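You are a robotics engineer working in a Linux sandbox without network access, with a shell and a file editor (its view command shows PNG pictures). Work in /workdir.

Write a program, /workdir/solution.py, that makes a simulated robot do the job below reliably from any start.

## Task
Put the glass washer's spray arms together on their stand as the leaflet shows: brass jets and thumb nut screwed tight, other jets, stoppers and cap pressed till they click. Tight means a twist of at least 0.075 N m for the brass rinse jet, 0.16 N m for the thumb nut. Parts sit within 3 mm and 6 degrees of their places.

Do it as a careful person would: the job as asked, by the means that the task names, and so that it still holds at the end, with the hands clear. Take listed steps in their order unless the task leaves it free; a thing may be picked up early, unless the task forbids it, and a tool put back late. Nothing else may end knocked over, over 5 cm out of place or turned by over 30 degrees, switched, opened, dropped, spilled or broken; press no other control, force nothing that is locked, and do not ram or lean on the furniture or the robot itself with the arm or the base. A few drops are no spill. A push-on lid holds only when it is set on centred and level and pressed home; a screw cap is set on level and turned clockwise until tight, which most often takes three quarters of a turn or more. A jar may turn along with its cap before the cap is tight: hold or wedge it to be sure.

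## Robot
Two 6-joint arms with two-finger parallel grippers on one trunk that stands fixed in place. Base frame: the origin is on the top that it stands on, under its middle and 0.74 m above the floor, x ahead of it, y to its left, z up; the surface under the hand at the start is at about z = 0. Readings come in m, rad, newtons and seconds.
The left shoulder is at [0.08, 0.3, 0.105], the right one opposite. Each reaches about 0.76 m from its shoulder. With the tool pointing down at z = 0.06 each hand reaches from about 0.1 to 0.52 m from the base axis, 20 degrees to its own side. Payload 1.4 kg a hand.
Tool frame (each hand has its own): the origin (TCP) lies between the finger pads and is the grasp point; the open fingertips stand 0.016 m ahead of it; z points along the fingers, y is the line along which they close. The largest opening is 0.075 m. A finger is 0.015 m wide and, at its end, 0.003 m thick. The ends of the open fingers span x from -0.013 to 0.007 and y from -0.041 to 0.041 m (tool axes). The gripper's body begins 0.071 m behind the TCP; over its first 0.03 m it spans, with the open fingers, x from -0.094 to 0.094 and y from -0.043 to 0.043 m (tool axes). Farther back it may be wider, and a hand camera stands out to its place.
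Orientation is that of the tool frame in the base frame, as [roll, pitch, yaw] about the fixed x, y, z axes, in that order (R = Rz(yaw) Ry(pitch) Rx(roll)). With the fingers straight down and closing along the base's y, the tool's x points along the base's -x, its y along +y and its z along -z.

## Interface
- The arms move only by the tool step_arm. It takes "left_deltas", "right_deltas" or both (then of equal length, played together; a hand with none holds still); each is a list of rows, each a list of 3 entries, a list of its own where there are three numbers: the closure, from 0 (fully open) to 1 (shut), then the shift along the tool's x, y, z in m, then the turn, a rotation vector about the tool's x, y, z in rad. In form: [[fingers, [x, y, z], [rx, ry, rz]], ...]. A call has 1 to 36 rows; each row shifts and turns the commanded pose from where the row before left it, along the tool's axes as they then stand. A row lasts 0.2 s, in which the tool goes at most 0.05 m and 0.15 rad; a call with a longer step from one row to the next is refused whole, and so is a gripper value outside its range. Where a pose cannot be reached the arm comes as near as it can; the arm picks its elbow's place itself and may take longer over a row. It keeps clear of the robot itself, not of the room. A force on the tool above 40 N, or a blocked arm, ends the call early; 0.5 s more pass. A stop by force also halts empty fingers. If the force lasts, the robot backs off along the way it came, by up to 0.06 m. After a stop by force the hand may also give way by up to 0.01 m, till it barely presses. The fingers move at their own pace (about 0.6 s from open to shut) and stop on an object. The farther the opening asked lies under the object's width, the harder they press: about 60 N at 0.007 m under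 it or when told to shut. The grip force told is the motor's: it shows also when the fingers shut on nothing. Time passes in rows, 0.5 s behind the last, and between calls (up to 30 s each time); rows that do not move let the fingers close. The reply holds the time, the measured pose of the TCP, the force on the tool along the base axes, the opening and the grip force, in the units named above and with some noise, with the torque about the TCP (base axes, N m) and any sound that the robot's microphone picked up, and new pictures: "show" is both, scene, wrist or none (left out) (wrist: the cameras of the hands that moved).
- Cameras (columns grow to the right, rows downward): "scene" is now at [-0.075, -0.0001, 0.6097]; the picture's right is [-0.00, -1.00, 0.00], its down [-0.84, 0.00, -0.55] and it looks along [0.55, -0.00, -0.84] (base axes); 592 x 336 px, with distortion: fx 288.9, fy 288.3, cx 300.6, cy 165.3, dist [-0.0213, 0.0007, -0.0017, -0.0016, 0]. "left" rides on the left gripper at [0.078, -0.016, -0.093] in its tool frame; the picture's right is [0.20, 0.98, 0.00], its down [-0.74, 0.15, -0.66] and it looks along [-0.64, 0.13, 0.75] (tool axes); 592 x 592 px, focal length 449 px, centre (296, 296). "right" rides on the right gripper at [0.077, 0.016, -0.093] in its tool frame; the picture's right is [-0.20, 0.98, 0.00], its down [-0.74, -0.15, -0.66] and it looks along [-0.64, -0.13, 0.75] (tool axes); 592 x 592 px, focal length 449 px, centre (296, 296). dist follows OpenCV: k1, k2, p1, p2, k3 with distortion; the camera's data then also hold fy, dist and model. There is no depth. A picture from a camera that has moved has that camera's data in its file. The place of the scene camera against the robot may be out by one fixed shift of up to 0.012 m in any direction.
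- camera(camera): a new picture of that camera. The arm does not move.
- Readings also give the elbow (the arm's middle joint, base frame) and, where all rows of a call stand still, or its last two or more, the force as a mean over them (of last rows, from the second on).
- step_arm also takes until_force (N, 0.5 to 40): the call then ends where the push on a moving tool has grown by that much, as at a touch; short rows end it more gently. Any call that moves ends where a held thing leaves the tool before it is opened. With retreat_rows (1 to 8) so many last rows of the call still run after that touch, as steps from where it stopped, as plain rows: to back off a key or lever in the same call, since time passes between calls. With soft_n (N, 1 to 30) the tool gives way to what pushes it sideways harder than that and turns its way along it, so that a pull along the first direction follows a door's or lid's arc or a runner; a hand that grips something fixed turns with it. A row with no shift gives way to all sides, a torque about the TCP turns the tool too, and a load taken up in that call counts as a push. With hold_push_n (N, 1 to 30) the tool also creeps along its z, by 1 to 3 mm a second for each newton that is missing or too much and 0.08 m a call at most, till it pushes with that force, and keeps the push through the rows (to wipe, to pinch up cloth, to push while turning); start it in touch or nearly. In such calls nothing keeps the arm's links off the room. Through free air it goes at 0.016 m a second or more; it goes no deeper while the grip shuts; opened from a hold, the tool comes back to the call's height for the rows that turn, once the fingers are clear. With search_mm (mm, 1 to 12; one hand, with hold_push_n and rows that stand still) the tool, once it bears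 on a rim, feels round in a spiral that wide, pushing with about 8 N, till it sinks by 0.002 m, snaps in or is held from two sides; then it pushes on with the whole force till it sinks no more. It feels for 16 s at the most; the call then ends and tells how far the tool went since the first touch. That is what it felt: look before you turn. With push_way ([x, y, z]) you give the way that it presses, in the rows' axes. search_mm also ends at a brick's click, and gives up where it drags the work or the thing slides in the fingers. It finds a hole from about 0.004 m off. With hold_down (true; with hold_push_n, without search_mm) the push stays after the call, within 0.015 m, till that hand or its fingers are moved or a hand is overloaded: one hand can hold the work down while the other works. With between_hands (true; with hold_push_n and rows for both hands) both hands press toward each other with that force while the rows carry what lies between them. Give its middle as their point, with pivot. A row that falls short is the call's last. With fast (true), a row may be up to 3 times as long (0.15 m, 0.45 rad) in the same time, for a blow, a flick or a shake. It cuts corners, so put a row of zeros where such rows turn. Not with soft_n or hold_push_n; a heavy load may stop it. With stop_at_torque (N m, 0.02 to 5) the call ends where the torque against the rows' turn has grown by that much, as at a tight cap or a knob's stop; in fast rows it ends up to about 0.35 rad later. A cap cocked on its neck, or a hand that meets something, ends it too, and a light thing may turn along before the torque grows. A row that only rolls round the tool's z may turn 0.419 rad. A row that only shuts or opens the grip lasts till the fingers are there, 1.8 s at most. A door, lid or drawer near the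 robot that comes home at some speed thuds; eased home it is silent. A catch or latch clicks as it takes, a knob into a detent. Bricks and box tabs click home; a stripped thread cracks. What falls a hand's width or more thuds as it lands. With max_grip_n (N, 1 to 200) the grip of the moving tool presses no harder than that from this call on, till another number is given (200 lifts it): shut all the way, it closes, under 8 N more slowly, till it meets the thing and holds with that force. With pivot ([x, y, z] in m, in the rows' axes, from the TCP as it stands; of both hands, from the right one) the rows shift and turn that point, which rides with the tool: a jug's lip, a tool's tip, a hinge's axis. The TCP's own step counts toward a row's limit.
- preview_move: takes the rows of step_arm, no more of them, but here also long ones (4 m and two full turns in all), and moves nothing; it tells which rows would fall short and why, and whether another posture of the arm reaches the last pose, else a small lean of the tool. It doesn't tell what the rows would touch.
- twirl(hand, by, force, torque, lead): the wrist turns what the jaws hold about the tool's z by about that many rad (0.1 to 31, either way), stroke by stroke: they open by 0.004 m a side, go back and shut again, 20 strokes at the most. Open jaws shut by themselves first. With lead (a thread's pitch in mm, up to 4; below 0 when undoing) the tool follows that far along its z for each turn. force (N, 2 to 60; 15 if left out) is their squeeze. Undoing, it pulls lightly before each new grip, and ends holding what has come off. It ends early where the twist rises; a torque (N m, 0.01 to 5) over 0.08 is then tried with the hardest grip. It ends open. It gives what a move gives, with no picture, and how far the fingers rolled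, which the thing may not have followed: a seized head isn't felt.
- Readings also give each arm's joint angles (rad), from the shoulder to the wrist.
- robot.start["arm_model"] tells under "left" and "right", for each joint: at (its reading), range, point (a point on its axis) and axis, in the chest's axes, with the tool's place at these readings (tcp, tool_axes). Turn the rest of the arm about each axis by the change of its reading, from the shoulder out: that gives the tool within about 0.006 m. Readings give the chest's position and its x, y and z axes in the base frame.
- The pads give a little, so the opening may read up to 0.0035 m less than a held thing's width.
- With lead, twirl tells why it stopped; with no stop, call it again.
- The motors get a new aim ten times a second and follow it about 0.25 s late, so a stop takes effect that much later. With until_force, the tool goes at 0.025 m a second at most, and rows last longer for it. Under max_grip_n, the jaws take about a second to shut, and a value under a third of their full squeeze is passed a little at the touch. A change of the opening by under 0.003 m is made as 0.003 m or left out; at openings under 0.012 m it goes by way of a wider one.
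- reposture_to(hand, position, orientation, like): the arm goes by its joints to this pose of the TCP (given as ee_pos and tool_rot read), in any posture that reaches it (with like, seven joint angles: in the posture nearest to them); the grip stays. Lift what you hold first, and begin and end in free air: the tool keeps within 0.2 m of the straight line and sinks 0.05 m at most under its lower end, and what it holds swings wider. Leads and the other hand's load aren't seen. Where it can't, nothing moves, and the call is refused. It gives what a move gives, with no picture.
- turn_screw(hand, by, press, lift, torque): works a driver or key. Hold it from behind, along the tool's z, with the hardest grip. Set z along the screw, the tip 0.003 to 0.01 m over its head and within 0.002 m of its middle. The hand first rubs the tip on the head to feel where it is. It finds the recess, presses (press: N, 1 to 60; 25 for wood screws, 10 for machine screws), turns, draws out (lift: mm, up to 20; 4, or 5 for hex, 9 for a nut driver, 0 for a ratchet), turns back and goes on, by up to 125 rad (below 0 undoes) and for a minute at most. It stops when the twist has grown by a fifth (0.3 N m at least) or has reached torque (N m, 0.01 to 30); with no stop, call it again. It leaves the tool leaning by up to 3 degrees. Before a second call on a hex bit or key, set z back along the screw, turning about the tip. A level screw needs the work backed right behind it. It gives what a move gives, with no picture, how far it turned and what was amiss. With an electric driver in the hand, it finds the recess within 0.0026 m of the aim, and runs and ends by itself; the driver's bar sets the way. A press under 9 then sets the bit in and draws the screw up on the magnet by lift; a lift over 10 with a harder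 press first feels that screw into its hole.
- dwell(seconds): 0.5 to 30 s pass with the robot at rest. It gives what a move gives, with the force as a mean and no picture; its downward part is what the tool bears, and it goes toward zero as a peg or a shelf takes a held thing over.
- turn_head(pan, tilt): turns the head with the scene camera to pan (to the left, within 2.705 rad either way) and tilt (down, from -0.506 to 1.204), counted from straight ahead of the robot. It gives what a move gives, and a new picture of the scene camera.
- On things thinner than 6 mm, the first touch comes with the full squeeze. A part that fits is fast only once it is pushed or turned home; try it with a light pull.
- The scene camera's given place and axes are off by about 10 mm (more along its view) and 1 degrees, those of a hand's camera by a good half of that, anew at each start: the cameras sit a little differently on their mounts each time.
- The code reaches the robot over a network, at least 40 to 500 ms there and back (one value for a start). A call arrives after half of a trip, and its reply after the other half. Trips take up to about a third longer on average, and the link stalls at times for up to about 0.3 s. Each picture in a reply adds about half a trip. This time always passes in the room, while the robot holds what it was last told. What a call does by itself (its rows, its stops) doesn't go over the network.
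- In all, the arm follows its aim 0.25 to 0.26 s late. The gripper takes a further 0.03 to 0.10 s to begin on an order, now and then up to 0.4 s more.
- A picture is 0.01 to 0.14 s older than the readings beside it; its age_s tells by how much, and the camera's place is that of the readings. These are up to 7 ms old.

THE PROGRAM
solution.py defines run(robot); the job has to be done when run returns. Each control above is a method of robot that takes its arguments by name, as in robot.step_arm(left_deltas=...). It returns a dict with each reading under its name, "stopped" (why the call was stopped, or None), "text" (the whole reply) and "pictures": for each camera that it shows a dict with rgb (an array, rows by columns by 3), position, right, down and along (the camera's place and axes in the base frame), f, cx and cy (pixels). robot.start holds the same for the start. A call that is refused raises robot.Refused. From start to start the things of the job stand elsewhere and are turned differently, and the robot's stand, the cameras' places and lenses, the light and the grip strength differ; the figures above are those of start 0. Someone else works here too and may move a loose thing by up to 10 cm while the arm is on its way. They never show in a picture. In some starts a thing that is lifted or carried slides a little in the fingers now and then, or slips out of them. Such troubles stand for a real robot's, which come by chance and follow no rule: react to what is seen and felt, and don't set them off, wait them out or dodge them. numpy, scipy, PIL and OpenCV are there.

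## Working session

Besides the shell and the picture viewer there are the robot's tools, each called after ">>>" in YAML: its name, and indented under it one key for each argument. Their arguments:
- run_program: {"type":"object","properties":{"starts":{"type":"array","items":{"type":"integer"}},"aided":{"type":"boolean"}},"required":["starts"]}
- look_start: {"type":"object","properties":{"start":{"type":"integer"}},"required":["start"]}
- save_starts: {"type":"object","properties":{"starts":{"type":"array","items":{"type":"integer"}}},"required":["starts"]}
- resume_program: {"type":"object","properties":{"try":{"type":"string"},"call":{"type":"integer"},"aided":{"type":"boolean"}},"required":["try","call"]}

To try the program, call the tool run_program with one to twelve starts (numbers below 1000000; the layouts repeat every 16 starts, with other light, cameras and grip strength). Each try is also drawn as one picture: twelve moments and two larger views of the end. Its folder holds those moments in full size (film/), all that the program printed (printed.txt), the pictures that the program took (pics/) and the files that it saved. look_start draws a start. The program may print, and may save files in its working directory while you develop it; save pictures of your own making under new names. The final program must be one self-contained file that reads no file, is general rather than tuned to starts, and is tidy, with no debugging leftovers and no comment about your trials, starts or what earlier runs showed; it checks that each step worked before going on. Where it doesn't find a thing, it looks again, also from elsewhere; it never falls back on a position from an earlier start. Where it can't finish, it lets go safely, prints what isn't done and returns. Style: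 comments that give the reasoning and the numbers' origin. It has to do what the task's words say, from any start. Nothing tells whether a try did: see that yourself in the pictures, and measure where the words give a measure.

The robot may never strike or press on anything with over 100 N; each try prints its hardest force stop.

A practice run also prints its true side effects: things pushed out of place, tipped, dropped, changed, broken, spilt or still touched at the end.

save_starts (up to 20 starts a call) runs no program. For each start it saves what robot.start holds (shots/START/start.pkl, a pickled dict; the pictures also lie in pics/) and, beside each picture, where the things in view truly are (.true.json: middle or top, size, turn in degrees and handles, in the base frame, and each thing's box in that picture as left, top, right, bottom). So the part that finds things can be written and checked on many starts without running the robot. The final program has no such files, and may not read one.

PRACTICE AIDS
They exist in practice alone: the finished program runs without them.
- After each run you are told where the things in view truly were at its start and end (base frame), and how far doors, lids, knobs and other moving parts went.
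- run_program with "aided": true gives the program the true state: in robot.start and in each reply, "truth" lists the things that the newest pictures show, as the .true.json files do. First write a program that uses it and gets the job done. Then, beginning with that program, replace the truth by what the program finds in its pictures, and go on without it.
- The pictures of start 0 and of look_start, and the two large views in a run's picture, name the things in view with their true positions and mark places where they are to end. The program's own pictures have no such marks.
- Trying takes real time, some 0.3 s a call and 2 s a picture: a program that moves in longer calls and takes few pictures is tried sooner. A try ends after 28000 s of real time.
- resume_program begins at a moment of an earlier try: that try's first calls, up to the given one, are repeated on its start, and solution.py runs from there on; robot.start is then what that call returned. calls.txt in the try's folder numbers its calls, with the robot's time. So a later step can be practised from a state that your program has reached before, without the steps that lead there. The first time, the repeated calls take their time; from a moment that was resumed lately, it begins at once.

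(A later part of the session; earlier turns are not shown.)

```bash
cd /workdir && cat src/60_world.py
```

```text
# ---------------------------------------------------------------- what is where

LOCAL_DOUBT = spread(.6, .15)  # of a hand's pose, what a calibration of the links leaves unexplained
ASTRAY = spread(2, 0)  # the same in a posture far from all in which it has looked so far
FIT_DOUBT = spread(.25, .1)  # of a fitted pose, from the errors of the shapes themselves
ON_TABLE = spread((15, 15, .2), (.05, .05, 4))
ZONES = {STAND: ((.18, .46), (-.28, .1), (0, 180)),  # the x, y and turn in which each large thing is sought
         ARM_BOARD: ((.24, .42), (.12, .38), (-15, 16)), JET_BOARD: ((.24, .42), (-.53, -.28), (-15, 16)),
         TUB: ((.2, .4), (.42, .66), (-6, 7)), LEAFLET: ((.44, .6), (-.22, .12), (-9, 10))}
INVENTORY = {RING: 3, WASH_ARM: 1, SLEEVE: 1, RINSE_ARM: 1, BLUE_JET: 4, ORANGE_JET: 2, STOPPER: 2, BRASS_JET: 4,
             NUT: 1, CAP: 1}


class Head:
    """The scene camera, as an owner of errors like an arm."""

    def __init__(self, picture):
        self.camera = camera_pose(picture)

    def correct(self, change):
        self.camera = nudge(self.camera, change)

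    def rates(self):
        return np.eye(6)


class World:
    """One Kalman filter over the errors of the cameras' poses and the poses of all things.

    Whatever a picture shows thus both locates that thing and calibrates the arm that took the picture.
    """

    def __init__(self, arms):
        self.arms, self.cover, self.slots, self.built = arms, np.zeros((0, 0)), {}, []
        for arm in arms:
            arm.uncalibrate()
            self.enter(arm, arm.doubt())

    @property
    def things(self):
        return [owner for owner in self.slots if isinstance(owner, Thing)]

    def loose(self, kind=None):
        return [thing for thing in self.things
                if isinstance(thing.kind, Part) and kind in (None, thing.kind) and thing not in self.built]

    def enter(self, owner, doubt):
        self.slots[owner] = np.arange(len(doubt)) + len(self.cover)
        self.cover = block_diag(self.cover, doubt)
        return owner

    def attach(self, thing, host, doubt):
        """Enters a thing that sits on another, and so shares what isn't known about that one's pose."""
        self.enter(thing, doubt)
        share = np.eye(len(self.cover))
        share[np.ix_(self.slots[thing], self.slots[host])] = lever(thing.pose[:3, 3] - host.pose[:3, 3])
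        self.cover = share @ self.cover @ share.T
        thing.host = host
        self.built.append(thing)
        return thing

    def load_of(self, thing):
        """A thing and all that sits on it."""
        things = [thing]
        for other in self.built:
            things += [other] * (other.host in things)
        return things

    def loosen(self, thing, doubt):
        """Allows for a move of a thing, together with all that sits on it."""
        share = np.zeros((len(self.cover), 6))
        for other in self.load_of(thing):
            share[self.slots[other]] = lever(other.pose[:3, 3] - thing.pose[:3, 3])
        self.cover += share @ doubt @ share.T

    def forget(self, thing):
        gone, self.built = self.slots.pop(thing), [other for other in self.built if other is not thing]
        self.cover = np.delete(np.delete(self.cover, gone, 0), gone, 1)
        self.slots = {owner: slot - 6 * (slot[0] > gone[0]) for owner, slot in self.slots.items()}

    def sight(self, view, thing):
        """How the thing's pose as the camera sees it depends on the filter's state."""
        H = np.zeros((6, len(self.cover)))
        H[:, self.slots[view.owner]] = -lever(thing.pose[:3, 3] - view.eye) @ view.owner.rates()
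        if thing in self.slots:
            H[:, self.slots[thing]] = np.eye(6)
        return H

    def in_front(self, view, point, radius, but=None):
        """The things that may hide something of a ball."""
        way = point - view.eye
        return [thing for thing in self.things if thing is not but and not norm(
            np.cross(thing.middle - view.eye, unit(way))) > thing.kind.radius + radius]

    def observe(self, view, thing, least=.3):
        """Fits a known thing and, if that share of its edges is there, learns from it. Returns the fit."""
        H = self.sight(view, thing)
        doubt, gap = H @ self.cover @ H.T + FIT_DOUBT, 3 + 2 * thing.kind.long
        others = self.in_front(view, thing.middle, thing.kind.radius, thing)
        fit = view.find(thing.kind, thing.pose, doubt, gap, others)
        if fit.score < .55 and thing not in self.built:  # perhaps it was nudged, or the camera is off its place
            nudged = (spread((4, 4, .2), (.05, .05, 1)) if not isinstance(thing.kind, Part) else
                      spread((4, 4, 3 if thing.kind.long else .5), 2))
            wider = view.find(thing.kind, thing.pose, doubt + nudged + ASTRAY, gap, others)
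            if wider.score > max(fit.score + .12, least + .1) and wider.all_round > .3:
                self.loosen(thing, nudged)
                self.cover[np.ix_(*[self.slots[view.owner][-6:]] * 2)] += ASTRAY
                fit, doubt = wider, doubt + nudged + ASTRAY
        if fit.score > least:
            gain = self.cover @ H.T @ inv(np.eye(6) + fit.info @ doubt)
            change = gain @ (fit.info @ offset(fit.pose, thing.pose) + fit.pull)
            self.cover -= gain @ fit.info @ H @ self.cover
            self.cover = (self.cover + self.cover.T) / 2
            for owner, slot in self.slots.items():
                owner.correct(change[slot])
            view.pose = view.owner.camera
        return fit

    def head_view(self, picture):
        view = View(picture)
        view.owner, view.pose, view.fits = self.head, self.head.camera, {}
        return view

    @staticmethod
    def sweep(view, body):
        """Tries a large thing all over its end of the table, in a picture of the scene camera."""
        xs, ys, yaws = ZONES[body]
        places = np.array(list(itertools.product(np.arange(*xs, 6 * MM), np.arange(*ys, 6 * MM), [0])))
        found = []
        for R in rot(np.outer(np.arange(*yaws, 3) * DEG, UP)):
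            points, ways = view.edges(body, frame(R, places.mean(0)), 4, ())
            points, ways = points[::1 + len(points) // 90], ways[::1 + len(points) // 90]
            merit = view.match(points, ways, frame(R, places), 1) / len(points)
            found.append((merit.max(), frame(R, places[merit.argmax()])))
        fits = [view.fit(body, M, spread((5, 5, 8), (.7, .7, 2)), gap=3)
                for _, M in sorted(found, key=lambda pair: -pair[0])[:5]]
        return max(fits, key=lambda fit: fit.score)

    def locate_furniture(self, picture):
        self.head = self.enter(Head(picture), spread(10, 1))
        view, things = self.head_view(picture), []
        for body in ZONES:
            things.append(self.enter(Thing(body, level(self.sweep(view, body).pose)), ON_TABLE))
            self.observe(view, things[-1], .2)
        self.stand, *self.boards, self.tub, self.leaflet = things

    def follow_stand(self, picture):
        """Whether the scene camera shows the stand in another place than was thought; it is then entered there."""
        view, stand = self.head_view(picture), self.stand
        here, best = view.fit(STAND, stand.pose, spread((2, 2, 2), .5), gap=3), self.sweep(view, STAND)
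        pose = level(best.pose)
        if pose[:3, 0] @ stand.pose[:3, 0] < 0:  # it looks the same from both sides
            pose = pose @ frame(rot(np.pi * UP))
        moved = best.score > here.score + .05 and (np.abs(offset(pose, stand.pose)) > [.006] * 3 + [.04] * 3).any()
        if moved:
            change = pose @ inv(stand.pose)
            for thing in self.load_of(stand):
                thing.pose = change @ thing.pose
            self.loosen(stand, ON_TABLE)
        return moved

    def floor(self, points, margin=0):
        """The height of the table, a board or the stand's foot under these points."""
        plates = [(board, BOARD_HALF) for board in self.boards] + [(self.stand, half) for half in FOOT_HALVES]
        on = [(np.abs(apply(inv(thing.pose), points)[..., :2]) < half + margin).all(-1) for thing, half in plates]
        return np.any(on, 0) * BOARD_TOP

    def obstacles(self, around, but=(), detail=.05):
        """Points on all that a hand working about these places could meet; they lie closer near the first."""
        around = np.reshape(around, (-1, 3))
        things = [thing for thing in self.things if thing not in (*but, *self.boards)] + self.fixtures()
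        points = []
        for thing in things:
            few = apply(thing.pose, thing.kind.few_dots)
            points.append(few)
            if norm(few - around[0], axis=1).min() < detail:
                points.append(thing.dots[norm(thing.dots - around[0], axis=1) < detail])
        points = np.vstack(points)
        return points[(points[:, 2] > 3 * MM) & (cKDTree(around).query(points)[0] < .25)]

    def fixtures(self):
        return [Thing(body, board.pose) for body, board in zip((ARM_FIXTURES, JET_FIXTURES), self.boards)]

    def take_in(self, arm, picture):
        """Learns from a picture of this hand's camera about every known thing in it."""
        # What the calibration leaves unexplained changes smoothly with the posture.
        kept = min(.97, np.exp(-norm(arm.q - arm.looked_from) / .6))
        local, arm.looked_from = self.slots[arm][48:], arm.q
        self.cover[local] *= kept
        self.cover[:, local] *= kept
        self.cover[np.ix_(local, local)] += (1 - kept ** 2) * LOCAL_DOUBT
        arm.correct(np.r_[np.zeros(48), (kept - 1) * arm.error[48:]])
        view = View(picture)
        view.owner, view.pose, view.fits = arm, arm.camera, {}
        hand = arm.fingers() + [Thing(RAIL, arm.pose)]
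        if arm.held:
            self.check_hold(view, arm)
            hand.append(Thing(arm.held.kind, arm.pose @ arm.held.pose))
        view.free[view.silhouette(hand, 4)] = 0
        view.fields.clear()
        shown = {thing: view.shows(apply(thing.pose, thing.kind.dots[::7])).mean()
                 for thing in self.things if thing not in (self.tub, self.leaflet)}
        for thing in sorted(shown, key=lambda thing: -shown[thing] * view.scale(thing.middle) * thing.kind.radius):
            if shown[thing] > .1 and view.scale(thing.middle) > (600 if thing.kind.long else 1300):
                view.fits[thing] = self.observe(view, thing, .4 if thing.kind.long else .5)
        return view

    def check_hold(self, view, arm):
        """Measures how the held part sits between the pads, where it may have slid or tipped since the last look."""
        held, turn = arm.held, np.kron(np.eye(2), arm.pose[:3, :3])
        fits, others = [], [*arm.fingers(), self.stand, *self.built]
        for slide in spread((.3, .05, .3), (.2, 1, .2)), spread((3, .2, 3), (1, 8, 1)):
            doubt = turn @ (held.doubt + slide) @ turn.T
            fit = view.find(held.kind, arm.pose @ held.pose, doubt, 3 + 2 * held.kind.long, others)
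            fits.append((fit.score - .06 * len(fits), fit, doubt))
        held.score, fit, doubt = max(fits, key=lambda entry: entry[0])
        if held.score > .3:
            held.pose, held.doubt = inv(arm.pose) @ fit.pose, turn.T @ inv(inv(doubt) + fit.info / 4) @ turn

    def seeds(self, view, least):
        """Places within the arms' reach where something at least that round shows, the roundest first."""
        step, blur, finest = (1, 0, 0) if view.owner is self.head else (3, 2, 1150)
        uv = np.mgrid[:view.free.shape[1]:step, :view.free.shape[0]:step].T.astype(float)
        points = view.ground(uv, .015)
        scale = view.scale(points)
        reach = np.min([norm(points - arm.chain.points[0], axis=2) for arm in self.arms], 0)
        searched = (view.free > 0) & ~view.silhouette([self.tub, self.leaflet])
        searched = searched[::step, ::step] & (scale > finest) & (reach < .62) & (reach > .08) & (points[..., 0] > 0)
        angles, merit = np.arange(14) * 2 * np.pi / 14, np.zeros(scale.shape, np.float32)
        for radius in 7.5 * MM, 10.5 * MM, 15.5 * MM:
            circle = uv[searched, None] + radius * scale[searched, None, None] * heading(angles)[:, :2]
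            found = sample(view.field(blur), circle).reshape(len(circle), 28) @ heading(2 * angles)[:, :2].ravel() / 14
            merit[searched] = np.maximum(merit[searched], found)
        peaks = (merit > least) & (merit == cv2.dilate(merit, np.ones((7, 7))))
        # A part lies on the bare table or a board; round patches of cloths and of the room have none about them.
        colours = view.colours[::step, ::step]
        bare = (norm(colours[..., :2], axis=2) < .12) & (colours[..., 2] > -.8) | (self.floor(view.ground(uv, 0)) > 0)
        circle = uv[peaks, None] + .022 * scale[peaks, None, None] * heading(angles)[:, :2]
        free = sample(view.free, circle)
        peaks[peaks] = (sample(bare.astype(np.float32), circle / step) * free).sum(1) > .45 * free.sum(1)
        return points[peaks][np.argsort(-merit[peaks])]

    def explains(self, view, point):
        """Whether a known thing is what shows at this point."""
        beyond, on_foot = view.ground(view.project(point), np.array([[-.01], [.011]]))
        return any(norm(np.cross(thing.middle - point, unit(point - view.eye))) < .012
                   or thing.hides(on_foot if thing is self.stand else beyond, view.eye)[0]
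                   for thing in self.in_front(view, point, .01) if thing not in self.boards)

    def locate_arm(self, view, kind, hubs):
        """Tries a spray arm in all directions about each of these places."""
        turns, doubt = rot(np.outer(np.arange(0, 180, 2) * DEG, UP)), spread((4, 4, 8), (3, 3, 2))
        points, ways = kind.outline(.5 * UP, 6 * MM)
        poses = np.array([frame(turns, view.ground(view.project(hub), height + .02) - .02 * UP)
                          for hub in hubs for height in (.006, .017)]).reshape(-1, 4, 4)  # lying, or in its cradles
        fits = [view.fit(kind, M, doubt, reaches=(3, 2, 2), gap=2)
                for M in poses[np.argsort(-view.match(points, ways, poses, 0))[:8]]]
        best = max(fits, key=lambda fit: fit.score, default=Fit(None))
        if best.score > .35:
            thing = self.enter(Thing(kind, best.pose), doubt)
            thing.score = self.observe(view, thing).score

    def glance(self, picture):
        """Enters what the scene camera shows. A small part is six pixels wide there: a guess, to be checked."""
        view = self.head_view(picture)
        for thing in [self.stand, *self.boards]:
            self.observe(view, thing)
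        seeds = self.seeds(view, .66)
        for kind in WASH_ARM, RINSE_ARM:
            known = [thing for thing in self.things if thing.kind is kind]
            if not known or known[0] not in self.built and self.observe(view, known[0]).score < .35:
                for thing in known:
                    self.forget(thing)
                self.locate_arm(view, kind, [point for point in seeds if not self.explains(view, point)])
        fixtures = cKDTree(np.vstack([thing.dots for thing in self.fixtures()]))
        for point in seeds:
            uv = view.project(point)
            *hue, shade = np.median(sample(view.colours, uv + heading(np.arange(8.))[:, :2] * view.scale(point) * 5 * MM), 0)
            kind = min((BLUE_JET, ORANGE_JET, CAP, BRASS_JET, STOPPER), key=lambda kind: norm(hue - .7 * kind.hue))
            on_blue = self.floor(point) and point[1] > self.stand.pose[1, 3]  # dark and blue shows through holes there
            if on_blue and kind in (BLUE_JET, STOPPER) or kind is STOPPER and shade > -.8:
                if fixtures.query(point)[0] < .008:
                    continue
                kind = max((RING, NUT, SLEEVE), key=lambda kind: next(self.rough_fits(kind, view, uv))[0])
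            if not self.explains(view, point):
                middle = view.ground(uv, self.floor(point) + .7 * kind.height) - .7 * kind.height * UP
                self.enter(Thing(kind, frame(p=middle)), spread((5, 5, 1), (2, 2, 20)))

    def rests(self, kind, view, uv):
        """The poses in which a part that shows about at this pixel may rest, each with its doubt."""
        flat, leaning = spread((3, 3, .3), (.5, .5, 12)), spread((3, 3, 2), (8, 8, 12))
        round_about = rot(np.outer(np.arange(12) * 30 * DEG, UP))
        spins = rot(np.outer([0, 20, 40] if kind is BRASS_JET else [0], DEG * UP))
        ways = [(R, flat) for R in spins]
        if not kind.two_way:
            ways += [(R @ rot(np.pi * EY), flat) for R in spins]
        ways += [(R @ rot(np.pi / 2 * EY) @ rot(30 * DEG * UP), spread((3, 3, .5), (2, 2, 12)))
                 for R in round_about[:0 if kind in (RING, NUT) else 6 if kind.two_way else 12]]
        ways += [(rot(yaw * 45 * DEG * UP) @ rot(24 * DEG * EY), leaning) for yaw in range(8)]
        for floor in {float(self.floor(view.ground(uv, .015), margin)) for margin in (-.016, .016)}:
            for R, doubt in ways:
                half = -((kind.dots - kind.middle) @ R[2]).min()  # what looks roundest is its middle or its top
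                yield frame(R, view.ground(uv, floor + 1.5 * half) - half / 2 * UP - R @ kind.middle), doubt

    def rough_fits(self, kind, view, uv):
        """(merit, pose, doubt) for each way in which this kind could lie at the pixel."""
        slack, grid = int(np.clip(.7 * MM * view.scale(view.ground(uv, 0)), 0, 3)), np.arange(-6, 7, 2) * MM
        for M, doubt in self.rests(kind, view, uv):
            yaws = np.arange(-10, 11, 10) * DEG if abs(M[2, 2]) < .5 else [0]
            poses = nudge(M @ frame(p=kind.middle), list(itertools.product(grid, grid, [0], [0], [0], yaws)))
            poses = poses @ frame(p=-kind.middle)
            points, ways = view.edges(kind, M, 5, ())
            merit = view.cover(points, ways, poses, slack) / (len(points) + 5)
            yield merit.max(), poses[merit.argmax()], doubt

    def identify(self, view, point, known=None):
        """The small part that best explains what shows about there, and the doubt of its resting pose.

        If a part is known to be there, many more of the ways in which it could lie are followed up.
        """
        uv, scale = view.project(point), view.scale(point)
        *hue, shade = np.median(sample(view.colours, uv + np.mgrid[-2:3, -2:3].T * 2.5 * MM * scale), (0, 1))
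        H = self.sight(view, Thing(None, frame(p=point)))
        unsure = H @ self.cover @ H.T * np.outer(*[[0, 0, 1, 1, 1, 0]] * 2) + FIT_DOUBT + spread((0, 0, 1.5), 0)
        coloured = min((BLUE_JET, ORANGE_JET, CAP, BRASS_JET), key=lambda kind: norm(hue - kind.hue))
        kinds = [kind for kind in (coloured, STOPPER, RING, SLEEVE, NUT)
                 if norm(hue - kind.hue) < kind.hue_range + .17 and shade < kind.shade[1] + .15]
        rough = sorted(((*entry, kind) for kind in kinds for entry in self.rough_fits(kind, view, uv)),
                       key=lambda entry: -entry[0])
        others = self.in_front(view, point, NUT.radius, known)

        def refined(M, doubt, kind):
            fit = view.find(kind, M, doubt + unsure, 3, others)
            thing = Thing(kind, fit.pose)
            thing.score, thing.scale = self.merit(view, thing, fit) * (abs(fit.pose[2, 2] - M[2, 2]) < .25), scale
            thing.pose = nudge(M, offset(fit.pose, M) * (np.diag(doubt) > [0, 0, 1e-6, .002, .002, 0]))
            return thing, doubt

        # A round outline fits any blob roughly, so those of parts on their side get their own share of the tries.
        standing, lying = ([entry for entry in rough if (abs(entry[1][2, 2]) < .5) == side] for side in (False, True))
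        more = [entry for entry in standing[5:] + lying[3:] if known and entry[3] is known.kind]
        best = Thing(None, None), None
        for merit, *entry in standing[:5] + lying[:3] + sorted(more, key=lambda entry: -entry[0])[:14]:
            if (merit > .2 or known) and best[0].score < .75:
                best = max(best, refined(*entry), key=lambda pair: pair[0].score)
        thing, doubt = best
        if thing.kind and not thing.kind.two_way:  # upside down it has nearly the same outline
            best = max(best, refined(thing.flipped, doubt, thing.kind), key=lambda pair: pair[0].score)
        return best if best[0].score > .27 else (Thing(None, None), None)

    def merit(self, view, thing, fit):
        """How well a fitted part explains the picture: the colour is right, its edges are there and no others,
        and they aren't those of the furniture."""
        dots = thing.dots
        dots = dots[view.shows(dots) & ~thing.hides(dots + unit(view.eye - dots) * MM, view.eye)]
        if len(dots) < 10 or fit.score < .3:
            return 0
        inner = np.argsort(norm(view.project(dots) - view.project(thing.middle), axis=1))[:len(dots) * 2 // 3]
        *hue, shade = np.median(sample(view.colours, view.project(dots[inner])), 0)
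        if norm(hue - thing.kind.hue) > thing.kind.hue_range or not thing.kind.shade[0] < shade < thing.kind.shade[1]:
            return 0
        if view.furniture is None:
            view.furniture = cKDTree(np.vstack([view.trace(other) for other in (self.stand, *self.boards)]))
        borrowed = (view.furniture.query(view.trace(thing))[0] < 2.5).mean()
        return .28 * (fit.score + fit.all_round + 2 * fit.closed) - .4 * view.strays(thing) - .6 * max(0, borrowed - .1)

    def adopt(self, view, thing, doubt):
        """Enters a newly found part, unless a better one already fills its room; those that are worse go."""
        inside = thing.middle + (thing.dots - thing.middle) * .7
        rivals = [other for other in self.loose() if cKDTree(inside).query(
            other.middle + (other.dots - other.middle) * .7)[0].min() < 2.5 * MM]
        if all(other.score + other.kind.radius < thing.score + thing.kind.radius for other in rivals):
            for other in rivals:
                self.forget(other)
            view.fits[thing] = self.observe(view, self.enter(thing, doubt))

    def recheck(self, view, thing, merit):
        """Tries all other ways that a known part could lie, and drops it if it isn't there."""
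        new, doubt = self.identify(view, thing.middle, thing)
        if new.score > merit + .04 or merit < .25:
            self.forget(thing)
            if new.kind:
                self.adopt(view, new, doubt)
        else:
            thing.score, thing.scale = merit, view.scale(thing.middle)

    def search(self, view, near, within):
        """Brings the list of small loose parts about a place up to date with this picture."""
        for thing in self.loose():
            if not thing.kind.long and norm(thing.middle - near) < within and thing in view.fits and thing in self.slots and self.in_view(view, thing) > .8:
                merit = self.merit(view, thing, view.fits[thing])
                if merit < .25 or merit < .7 and view.scale(thing.middle) > 1.2 * thing.scale:
                    self.recheck(view, thing, merit)
                elif merit > thing.score:
                    thing.score, thing.scale = merit, view.scale(thing.middle)
        for point in self.seeds(view, .34)[:25]:
            if norm(point - near) < within and not self.explains(view, point):
                thing, doubt = self.identify(view, point)
                if thing.score > .3 and self.in_view(view, thing) > .6:
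                    self.adopt(view, thing, doubt)

    def in_view(self, view, thing):
        """The share of a thing that neither the hand nor other things hide."""
        dots = thing.dots[::5]
        seen = view.shows(dots)
        for other in self.in_front(view, thing.middle, thing.kind.radius, thing):
            if other not in self.boards:
                seen &= ~other.hides(dots, view.eye)
        return seen.mean()
```

```bash
cd /workdir && cat src/70_hands.py src/75_plan.py
```

```text
# ---------------------------------------------------------------- looking, reaching and grasping

DOWN = np.diag([-1., 1, -1])
PAD = np.array([1.5, 0, 11]) * MM  # the middle of the pads, 5 mm short of their tips
LEANS = np.arange(-170, 181, 10) * DEG
SPINS = np.arange(24) * 15 * DEG
ROOM = 12 * MM  # by which the fingers open wider than a part
PARKED = np.array([-1.05, .05, 1.3, 1.25, np.pi / 2, 0])  # high, and turned out to the arm's own side
HOVER = 12 * MM  # from this far above its host a held part doesn't hide it from the camera


def attitude(yaw, lean):
    """The tool's axes: straight down, leant so that the camera sinks, and turned about the upright."""
    return rot(np.multiply.outer(yaw, UP)) @ rot(np.multiply.outer(lean, -EY)) @ DOWN


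@functools.cache
def holds(kind):
    """Each lean and grip height for this kind of part, and the tool's poses on the part for them at each spin."""
    leans, grips = np.array(list(itertools.product(LEANS, kind.grips))).T
    R = attitude(SPINS, leans[:, None])
    return leans, grips, frame(R, grips[:, None, None] * UP - R @ PAD)


class Hands:
    """Both arms at work in the world: safe travel, search, and picking and putting parts."""

    def __init__(self, robot):
        self.robot, self.arms = robot, [Arm(robot, hand) for hand in ('right', 'left')]
        self.world = self.busy = None

    def look(self, arm, near=None, within=.06):
        """Takes in a picture of this hand's camera, and searches it for parts about a place."""
        view = self.world.take_in(arm, arm.picture())
        if near is not None:
            self.world.search(view, near, within)
        return view

    def on_spindle(self, pose):
        return norm((pose - self.world.stand.pose)[:2, 3]) < 8 * MM

    def overview(self):
        """A picture of the scene camera with both arms out of its way."""
        if self.busy:
            self.travel(self.busy, PARKED)
        return self.robot.turn_head(pan=0, tilt=.88)['pictures']['scene']

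    def survey(self):
        picture = self.overview()
        self.world.follow_stand(picture)
        self.world.glance(picture)

    def begin(self):
        """Finds the furniture and calibrates the arms; all over again if the stand was moved meanwhile."""
        for arm in self.arms:
            high = arm.angles - [0, .3, 0, 0, 0, 0]
            arm.follow(np.vstack([np.linspace(arm.angles, high, 8), np.linspace(high, PARKED, 30)]), .04)
        picture = self.overview()
        for _ in range(3):
            self.world = World(self.arms)
            self.world.locate_furniture(picture)
            for arm in self.arms[::-1]:
                self.calibrate(arm)
            first, picture = picture, self.overview()
            before, after = (World.sweep(View(shot), STAND).pose for shot in (first, picture))
            if norm(before[:2, 3] - after[:2, 3]) < 6 * MM and abs(np.cross(before[:3, 0], after[:3, 0])[2]) < .04:
                break
        self.world.glance(picture)

    def calibrate(self, arm):
        """Three looks at the stand, which has the clearest edges, from different postures."""
        away = self.world.stand.pose[:3, 3] - arm.chain.points[0]
        for short, swing, roll in (.05, 0, 0), (.09, -.2 * arm.side, -.7 * arm.side), (.02, .15 * arm.side, 0):
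            azimuth = np.arctan2(away[1], away[0]) + swing
            place = arm.chain.points[0] * [1, 1, 0] + (norm(away[:2]) - short) * heading(azimuth) + .19 * UP
            poses = frame(rot(np.outer(np.arange(10, 50, 5) * DEG, np.cross(heading(azimuth), UP)))
                          @ attitude(azimuth + roll, 0), place)
            self.travel(arm, poses[np.argmax(arm.chain.slack(arm.angles_for(poses)) > .1)])
            self.look(arm)

    def travel(self, arm, goal, opening=None):
        """Goes to a pose, or to joint angles, by the shortest of some ever higher ways that is clear."""
        if self.busy not in (None, arm):
            self.travel(self.busy, PARKED)
        self.busy = arm
        end = arm.angles_for(goal) if goal.ndim > 1 else goal
        if arm.chain.slack(end) < .012:
            raise Setback('a pose is out of reach')
        if goal is PARKED and norm(end - arm.angles) < .1:
            return
        lift = 0
        if arm.held:  # it first rises straight off a peg, out of a socket, or off the spindle
            part = arm.pose @ arm.held.pose
            lift = max(.025, self.on_spindle(part) * ((SPINDLE_TOP + 14) * MM - part[2, 3]))
        points = self.world.obstacles(arm.pose_at(np.linspace(arm.angles, end, 9))[:, :3, 3], detail=0)

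        def upwards(q, height):
            path = arm.angles_for(raised(arm.pose_at(q), np.arange(0, height + 1e-6, .01)))
            return np.vstack([q, path[np.cumprod(arm.chain.slack(path) > .03) > 0][1:]])

        ways = []
        for rise, fall, swing in itertools.product((0, .04, .1), (0, .04, .1), (0, .12, .25, .4, .6)):
            out, back = upwards(arm.angles, rise + lift), upwards(end, fall)[::-1]
            share = np.linspace(0, 1, 26)[1:-1, None]
            middle = out[-1] + (back[0] - out[-1]) * (3 - 2 * share) * share ** 2
            middle[:, 1] -= swing * np.sin(np.pi * share[:, 0]) ** .7  # the shoulder lifts the whole arm
            ways.append((rise + fall + .6 * swing, np.vstack([out, middle, back])[1:]))
        best = None
        for length, path in sorted(ways, key=lambda way: way[0]):
            q = np.vstack([arm.angles, path])
            gap = np.minimum(*arm.gaps(q, max(arm.width, opening or 0), points, self.world.floor, arm.held)[:2])
            gone = np.r_[0, np.cumsum(norm(np.diff(arm.pose_at(q)[:, :3, 3], axis=0), axis=1))]
            wanted = np.minimum(20 * MM, np.minimum(gap[0] + .1 * gone, gap[-1] + .1 * (gone[-1] - gone)) - 2 * MM)
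            lack = max(0, (wanted - gap).max())
            if best is None or lack < best[0]:
                best = lack, path, gap
            if not lack:
                break
        lack, path, gap = best
        if lack and gap[1:-1].min() < min(0, gap[0], gap[-1]) - 2 * MM and not arm.held and goal is not PARKED:
            raise Setback('no way is clear')
        arm.opening = arm.opening if opening is None else opening
        arm.go(path, np.clip(1.6 * np.minimum(gap[1:], gap[:-1]), .014, .04))

    def explore(self, found, near=None, looks=24):
        """Looks over the table until found() holds, each time from where most is to be seen that wasn't yet."""
        world = self.world
        cells = np.mgrid[-.05:.66:.02, -.8:.5:.02, .01:.02].reshape(3, -1).T
        if near is None:
            apart = np.min([norm(np.maximum(np.abs(cells - board.pose[:3, 3])[:, :2] - BOARD_HALF, 0), axis=1)
                            for board in world.boards], 0)
        else:
            apart = norm(cells - near, axis=1)
        worth = 1 / (1 + (apart / .06) ** 4)
        for thing in world.loose():  # what only the scene camera has seen may well be something else
            worth[norm(cells - thing.middle, axis=1) < .02] += 20 * (near is None and not thing.score)
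        worth[cKDTree(world.obstacles(cells, world.loose() + [world.stand], 0)).query(cells)[0] < .02] *= .05
        options = []
        for arm in self.arms:
            grid = np.array([(azimuth * DEG, *reach, roll) for azimuth in range(-90, 91, 15) for roll in (0, -1.7, 1.7)
                             for reach in ((.2, 0), (.26, 0), (.32, .1), (.39, .25), (.46, .45))])
            azimuth, radius, lean, roll = grid.T
            poses = frame(rot(lean[:, None] * np.cross(heading(azimuth), UP)) @ attitude(azimuth + roll, 0),
                          arm.chain.points[0] * [1, 1, 0] + radius[:, None] * heading(azimuth) + .14 * UP)
            q = arm.angles_for(poses)
            poses, q = poses[arm.chain.slack(q) > .06], q[arm.chain.slack(q) > .06]
            gap = arm.gaps(q, .075, world.obstacles(poses[:, :3, 3], detail=0), world.floor)[0]
            view = View(self.robot.start['pictures'][arm.hand])
            view.pose = arm.camera
            view.free[view.silhouette([Thing(body, arm.pose @ frame(p=side * .0375 * EY))
                                       for body, side in zip(FINGERS, (1, -1))] + [Thing(RAIL, arm.pose)], 22)] = 0
            view.free[:22] = view.free[-22:] = view.free[:, :22] = view.free[:, -22:] = 0
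            for k in np.flatnonzero(gap > .02):
                view.pose = poses[k] @ arm.mount
                options.append((arm, q[k], view.shows(cells) & (view.scale(cells) > 1350)))
        for _ in range(looks):
            if found():
                return True
            k = np.argmax([worth @ seen / (2 + norm((q - arm.angles) * [1.5, 1, 1, 0, 1, 1]) + 3 * (arm is not self.busy))
                           for arm, q, seen in options])
            arm, q, seen = options.pop(k)
            try:
                self.travel(arm, q, .075)
            except Setback:
                continue
            self.look(arm, arm.pose[:3, 3], 1)
            worth[seen] *= .06
        return found()




# ---------------------------------------------------------------- choosing how to hold a part

SCREW_GRIP = 10.5 * MM  # a height of the pads over the seat that suits the part all the way down its thread
REGRASP = 3  # what setting a part down and taking it anew costs, in the units of strain()
AWKWARD = 7  # in the same units: rather than take a part at such a cost, the hand first pushes it elsewhere
FORK = 9 * MM  # a round part that is pushed stays between finger tips this far apart


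class Seat:
    """A place for a kind of part, in the axes of the thing that takes it, and how it is put there.

    The part must find its way in `depth` above the seat, and is clear of its host from `clear` on. All in mm.
    """

    def __init__(self, kind, how, host, at, depth, clear, R=np.eye(3)):
        self.kind, self.how, self.host, self.depth, self.clear = kind, how, host, depth * MM, clear * MM
        self.place = frame(R, np.array(at) * MM)

    @property
    def pose(self):
        return self.host.pose @ self.place


class Planner:
    """Weighs all holds on a part by how well they suit both where it lies and where it is to go."""

    def __init__(self, world):
        self.world, self.failures = world, []

    def strain(self, arm, poses, opening, rises, points, own=None, brush=2 * MM):
        """What it costs to have the tool at each of these heights above each pose; infinite where it can't be.

        Joints near their stops, a leaning tool, little room round the hand, a blocked view and having gone wrong
        before all add to it. The hand may brush that deep into what is in its way.
        """
        shape, poses = poses.shape[:-2], poses.reshape(-1, 4, 4)
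        cost = np.full((len(rises), len(poses)), np.inf)
        alive = np.flatnonzero((poses[:, 2, 2] < -.45) & (np.abs(poses[:, 2, 1]) < .6))
        for row, rise in zip(cost, rises):
            if len(alive):
                q = arm.angles_for(raised(poses[alive], rise))
                slack = arm.chain.slack(q)
                alive, q, slack = (values[slack > .04] for values in (alive, q, slack))
            if len(alive):
                gap, height, sight = arm.gaps(q, opening, points, self.world.floor)
                if own is not None:  # the part itself is meant to be no farther than ROOM / 2 from the pads
                    gap = np.minimum(gap, 1.5 * arm.gaps(q, opening, own, self.world.floor)[0])
                row[alive] = (np.maximum(0, 1 - slack / .25) ** 2 * 2 + (1 + poses[alive, 2, 2]) * 2
                              + np.maximum(0, 1 - gap / (7 * MM)) ** 2 * 4 + np.maximum(0, 1 - height / (4 * MM)) ** 2 * 2
                              + (rise >= rises[1]) * np.clip(1 - sight / (4 * MM), 0, 1))
                row[alive[(gap < -brush) | (height < .3 * MM)]] = np.inf
                alive = alive[np.isfinite(row[alive])]
        for other, pose in self.failures:
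            cost += 1.5 * (other is arm) * (norm(offset(poses, pose).reshape(-1, 2, 3), axis=2) < [.02, .5]).all(1)
        return np.maximum.accumulate(cost).reshape((len(rises),) + shape)

    def taking(self, arm, thing, *same):
        """The cost of each hold on a part where it lies."""
        kind = thing.kind
        points = self.world.obstacles(thing.middle, [thing, *same])
        own = apply(thing.pose, kind.few_dots)
        cost = self.strain(arm, thing.pose @ holds(kind)[2], kind.width + ROOM, (.035, .012, 0), points, own)[-1]
        return cost + (kind is BRASS_JET) * np.abs(np.sin(3 * SPINS))

    def putting(self, arm, seat, poses):
        """The cost of each of these tool poses for a part on its seat, and how far above it the hand must let go."""
        rises = np.r_[seat.clear + HOVER, np.linspace(max(0, seat.depth - 9 * MM), 0, int(seat.depth / .012) + 1)]
        points = self.world.obstacles(seat.pose[:3, 3])
        cost = self.strain(arm, poses, seat.kind.width + .7 * ROOM, rises, points)[1:]
        cost = cost + ((rises[1:] / (30 * MM)) ** 2).reshape((-1,) + (1,) * (cost.ndim - 1))
        cost, rise = cost.min(0), rises[1:][cost.argmin(0)]
        if seat.how == 'screw':  # a first turn before letting go starts the thread
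            cost = cost + np.isinf(np.roll(cost, cost.shape[-1] // 4, -1))
        return cost, rise

    def stroking(self, arm, seat, poses, points):
        """The cost of having the tool at each of these poses about a part on its thread, and of coming down to it."""
        opening = seat.kind.width + ROOM
        return [self.strain(arm, poses, opening, rises, points)[-1] for rises in ((2 * MM, 0), (.022, .01, 0))]

    def strokes(self, thing, seat):
        """The best arm, first tool pose and sweep for turning a part: one to three flats of a hexagon a stroke."""
        leans, options = np.arange(-20, 41, 5)[:, None] * DEG, []
        R = attitude(SPINS, leans)
        poses = frame(level(thing.pose)[:3, :3], seat.pose[:3, 3] + SCREW_GRIP * UP) @ frame(R, -R @ PAD)
        points = self.world.obstacles(thing.middle, [thing])
        for arm in self.world.arms:
            there, coming = self.stroking(arm, seat, poses, points)
            ahead = np.maximum.accumulate([np.roll(there, k, -1) for k in range(13)])
            for flats in 1, 2, 3:
                cost = ahead[4 * flats] + coming / 2 + (leans / (8 * DEG)) ** 2 + 6 / flats + (arm.side > 0)
                cost = cost + 99 * (thing.kind is BRASS_JET) * np.abs(np.sin(3 * SPINS))
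                options.append((cost.min(), arm, poses.reshape(-1, 4, 4)[cost.argmin()], flats * np.pi / 3))
        cost, *best = min(options, key=lambda option: option[0])
        if not cost < 60:
            raise Setback(f'no hand can turn the {thing.kind.name}')
        return best

    def finishing(self, arm, seat):
        """The cost of putting a part on its seat from each hold. A round part may be turned on the way."""
        leans, _, poses = holds(seat.kind)
        cost = self.putting(arm, seat, seat.pose @ poses)[0]
        cost = cost + (leans[:, None] / DEG / {'slip': 60, 'rest': np.inf, 'press': 22, 'screw': 22}[seat.how]) ** 2
        if seat.kind.long:
            return np.minimum(cost, np.roll(cost, len(SPINS) // 2, 1))
        return np.broadcast_to(cost.min(1, keepdims=True), cost.shape)

    def rests(self, kind):
        """The seats on a bare spot of the table that both arms reach well: upright, then lying in several directions."""
        spots = np.mgrid[.16:.3:.01, -.2:.12:.01, :1].reshape(3, -1).T
        room = cKDTree(self.world.obstacles(spots, detail=0)[:, :2]).query(spots[:, :2])[0]
        room[self.world.floor(spots, .03) > 0] = 0
        spot = spots[np.argmax(np.minimum(room, .09) - .1 * norm(spots - [.22, 0, 0], axis=1))]
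        lying = [rot(yaw * UP) @ rot(np.pi / 2 * EY) for yaw in SPINS[::3]] * (not kind.long and not kind.two_way)
        return [Seat(kind, 'rest', Thing(None, frame(p=spot)), (0, 0, -(kind.corners @ R[2]).min() / MM), 0, 0, R)
                for R in [np.eye(3)] + lying]

    @staticmethod
    def tips(rest):
        """The angles by which a part may be let go askew on a rest and will fall into place, and what each costs.

        A stopper on its narrow stem topples at 19 degrees, all else at over 30.
        """
        most = 0 if rest.kind.long else 1 if rest.kind is STOPPER and rest.pose[2, 2] > .5 else 2
        steps = np.arange(-most, most + 1)
        return steps * (LEANS[1] - LEANS[0]), 1.5 * (steps / max(most, 1)) ** 2

    def setting_down(self, arm, rest):
        """The cost of setting the held part down on a rest, the tool's pose for that, and the part's afterwards."""
        (tips, extra), places = self.tips(rest), rest.pose @ frame(rot(np.outer(SPINS, UP)))
        R = rot(np.outer(tips, EY))[:, None]
        poses = arm.grounded(places @ inv(arm.held.pose) @ frame(R, PAD - R @ PAD))
        cost = self.putting(arm, rest, poses)[0] + extra[:, None]
        tip, spin = np.unravel_index(cost.argmin(), cost.shape)
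        return cost.min(), poses[tip, spin], places[spin]

    def choose(self, things, seat):
        """The best part to take and what that costs; the arm, what each hold costs it later, and where the part
        goes next: to its seat, or to a rest on the way there.

        The table lets the hand lean 50 degrees one way and 30 the other. So a part that stands on its head is first
        laid on its side, and one that lies may first be stood up.
        """
        arms = self.world.arms
        goals, after = [seat], [np.array([self.finishing(arm, seat) for arm in arms])]
        for thing in things:
            if thing.kind.two_way and abs(thing.pose[2, 2]) < .5:  # either end may become its top
                thing.pose = min(thing.pose, thing.flipped, key=lambda pose: np.min(
                    after[0] + [self.taking(arm, Thing(thing.kind, pose), thing) for arm in arms]))
        take = np.array([[self.taking(arm, thing) for arm in arms] for thing in things])
        unsure = np.array([2 * (thing.score < .42) for thing in things]).reshape(-1, 1, 1, 1, 1)
        for rest in self.rests(seat.kind):
            if (take[:, None] + np.array(after)).min() < take.min() + after[0].min() + REGRASP * min(len(goals), 2):
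                break
            there = np.array([self.finishing(arm, rest) for arm in arms])
            askew = np.min([np.roll(there, round(tip / (LEANS[1] - LEANS[0])) * len(seat.kind.grips), 1) + extra
                            for tip, extra in zip(*self.tips(rest))], 0)
            goals.append(rest)
            after.append(askew + REGRASP + (there + np.min(after[:2], 0)).min())
        total = take[:, None] + np.array(after) + unsure
        if not np.isfinite(total.min()):
            return max(things, key=lambda thing: thing.score), np.inf, None, None, None
        which, goal, arm, *hold = np.unravel_index(total.argmin(), total.shape)
        return things[which], take[(which, arm, *hold)], arms[arm], after[goal][arm], goals[goal]

    def shoving(self, thing):
        """The best arm, first tool pose and shift for pushing a part to where there is more room, if there is one."""
        world, start, own = self.world, thing.middle, apply(thing.pose, thing.kind.few_dots)
        radius, points = norm((thing.dots - start)[:, :2], axis=1).max(), world.obstacles(start, [thing])
        lengths = np.arange(0, .14, .01)
        paths = start + lengths[:, None] * heading(SPINS)[:, None]
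        about = np.vstack([points, ROBOT.dots])
        room = cKDTree(about[about[:, 2] < .06, :2]).query(paths[..., :2])[0]
        floor = world.floor(paths, .7 * radius)
        # A part can be pushed off a board, but not onto one.
        clear = (room > min(room[0, 0], radius + 5 * MM) - 2 * MM) & (np.diff(floor, prepend=floor[0, 0]) <= 0)
        worth = np.minimum(room, .06) - 2 * (world.floor(paths, .03) - world.floor(paths, -.01)) - .08 * lengths
        worth = np.where(np.cumprod(clear, 1) * (lengths > .02), worth - worth[0, 0], -1)
        # The flat side of the fingers leads, or else their slanting back, leant till it is steep.
        back, lean, roll, height = np.array([(back, lean + 35 * back, *rest) for back in (0, 1) for lean, *rest in
                                             itertools.product((-15, 0, 15), range(-36, 37, 9), (3.5, 11))]).T
        options = [(np.inf, None)]
        for k, arm in itertools.product(np.flatnonzero(worth.max(1) > 0), world.arms):
            R = attitude(SPINS[k] + np.pi * (1 - back), lean * DEG) @ rot(np.outer(roll * DEG, EX))
            tips = (start - heading(SPINS[k]) * (radius + 7 * MM)) * [1, 1, 0] + np.outer(
                world.floor(start, -.5 * radius) + height * MM + FORK / 2 * np.abs(np.sin(roll * DEG)), UP)
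            poses = frame(R, tips - R @ (PAD + 5 * MM * UP))
            extra = back + height / 7 + (roll / 40) ** 2 + ((lean - 35 * back) / 20) ** 2
            cost = self.strain(arm, poses, FORK, (.035, .012, 0), points, own, 4 * MM)[-1]
            for shift, gain in zip(paths[k, 1:worth[k].argmax() + 1] - start, worth[k, 1:]):
                poses, extra, cost = (values[np.isfinite(cost)] for values in (poses, extra, cost))
                if len(cost):
                    moved = nudge(poses, np.r_[shift, 0, 0, 0])
                    cost = np.maximum(cost, self.strain(arm, moved, FORK, (0, 0), points, None, 4 * MM)[0])
                    options += [((cost + extra).min() - 150 * gain, (arm, poses[(cost + extra).argmin()], shift))] * bool(gain > 0)
        return min(options, key=lambda option: option[0])[1]
```

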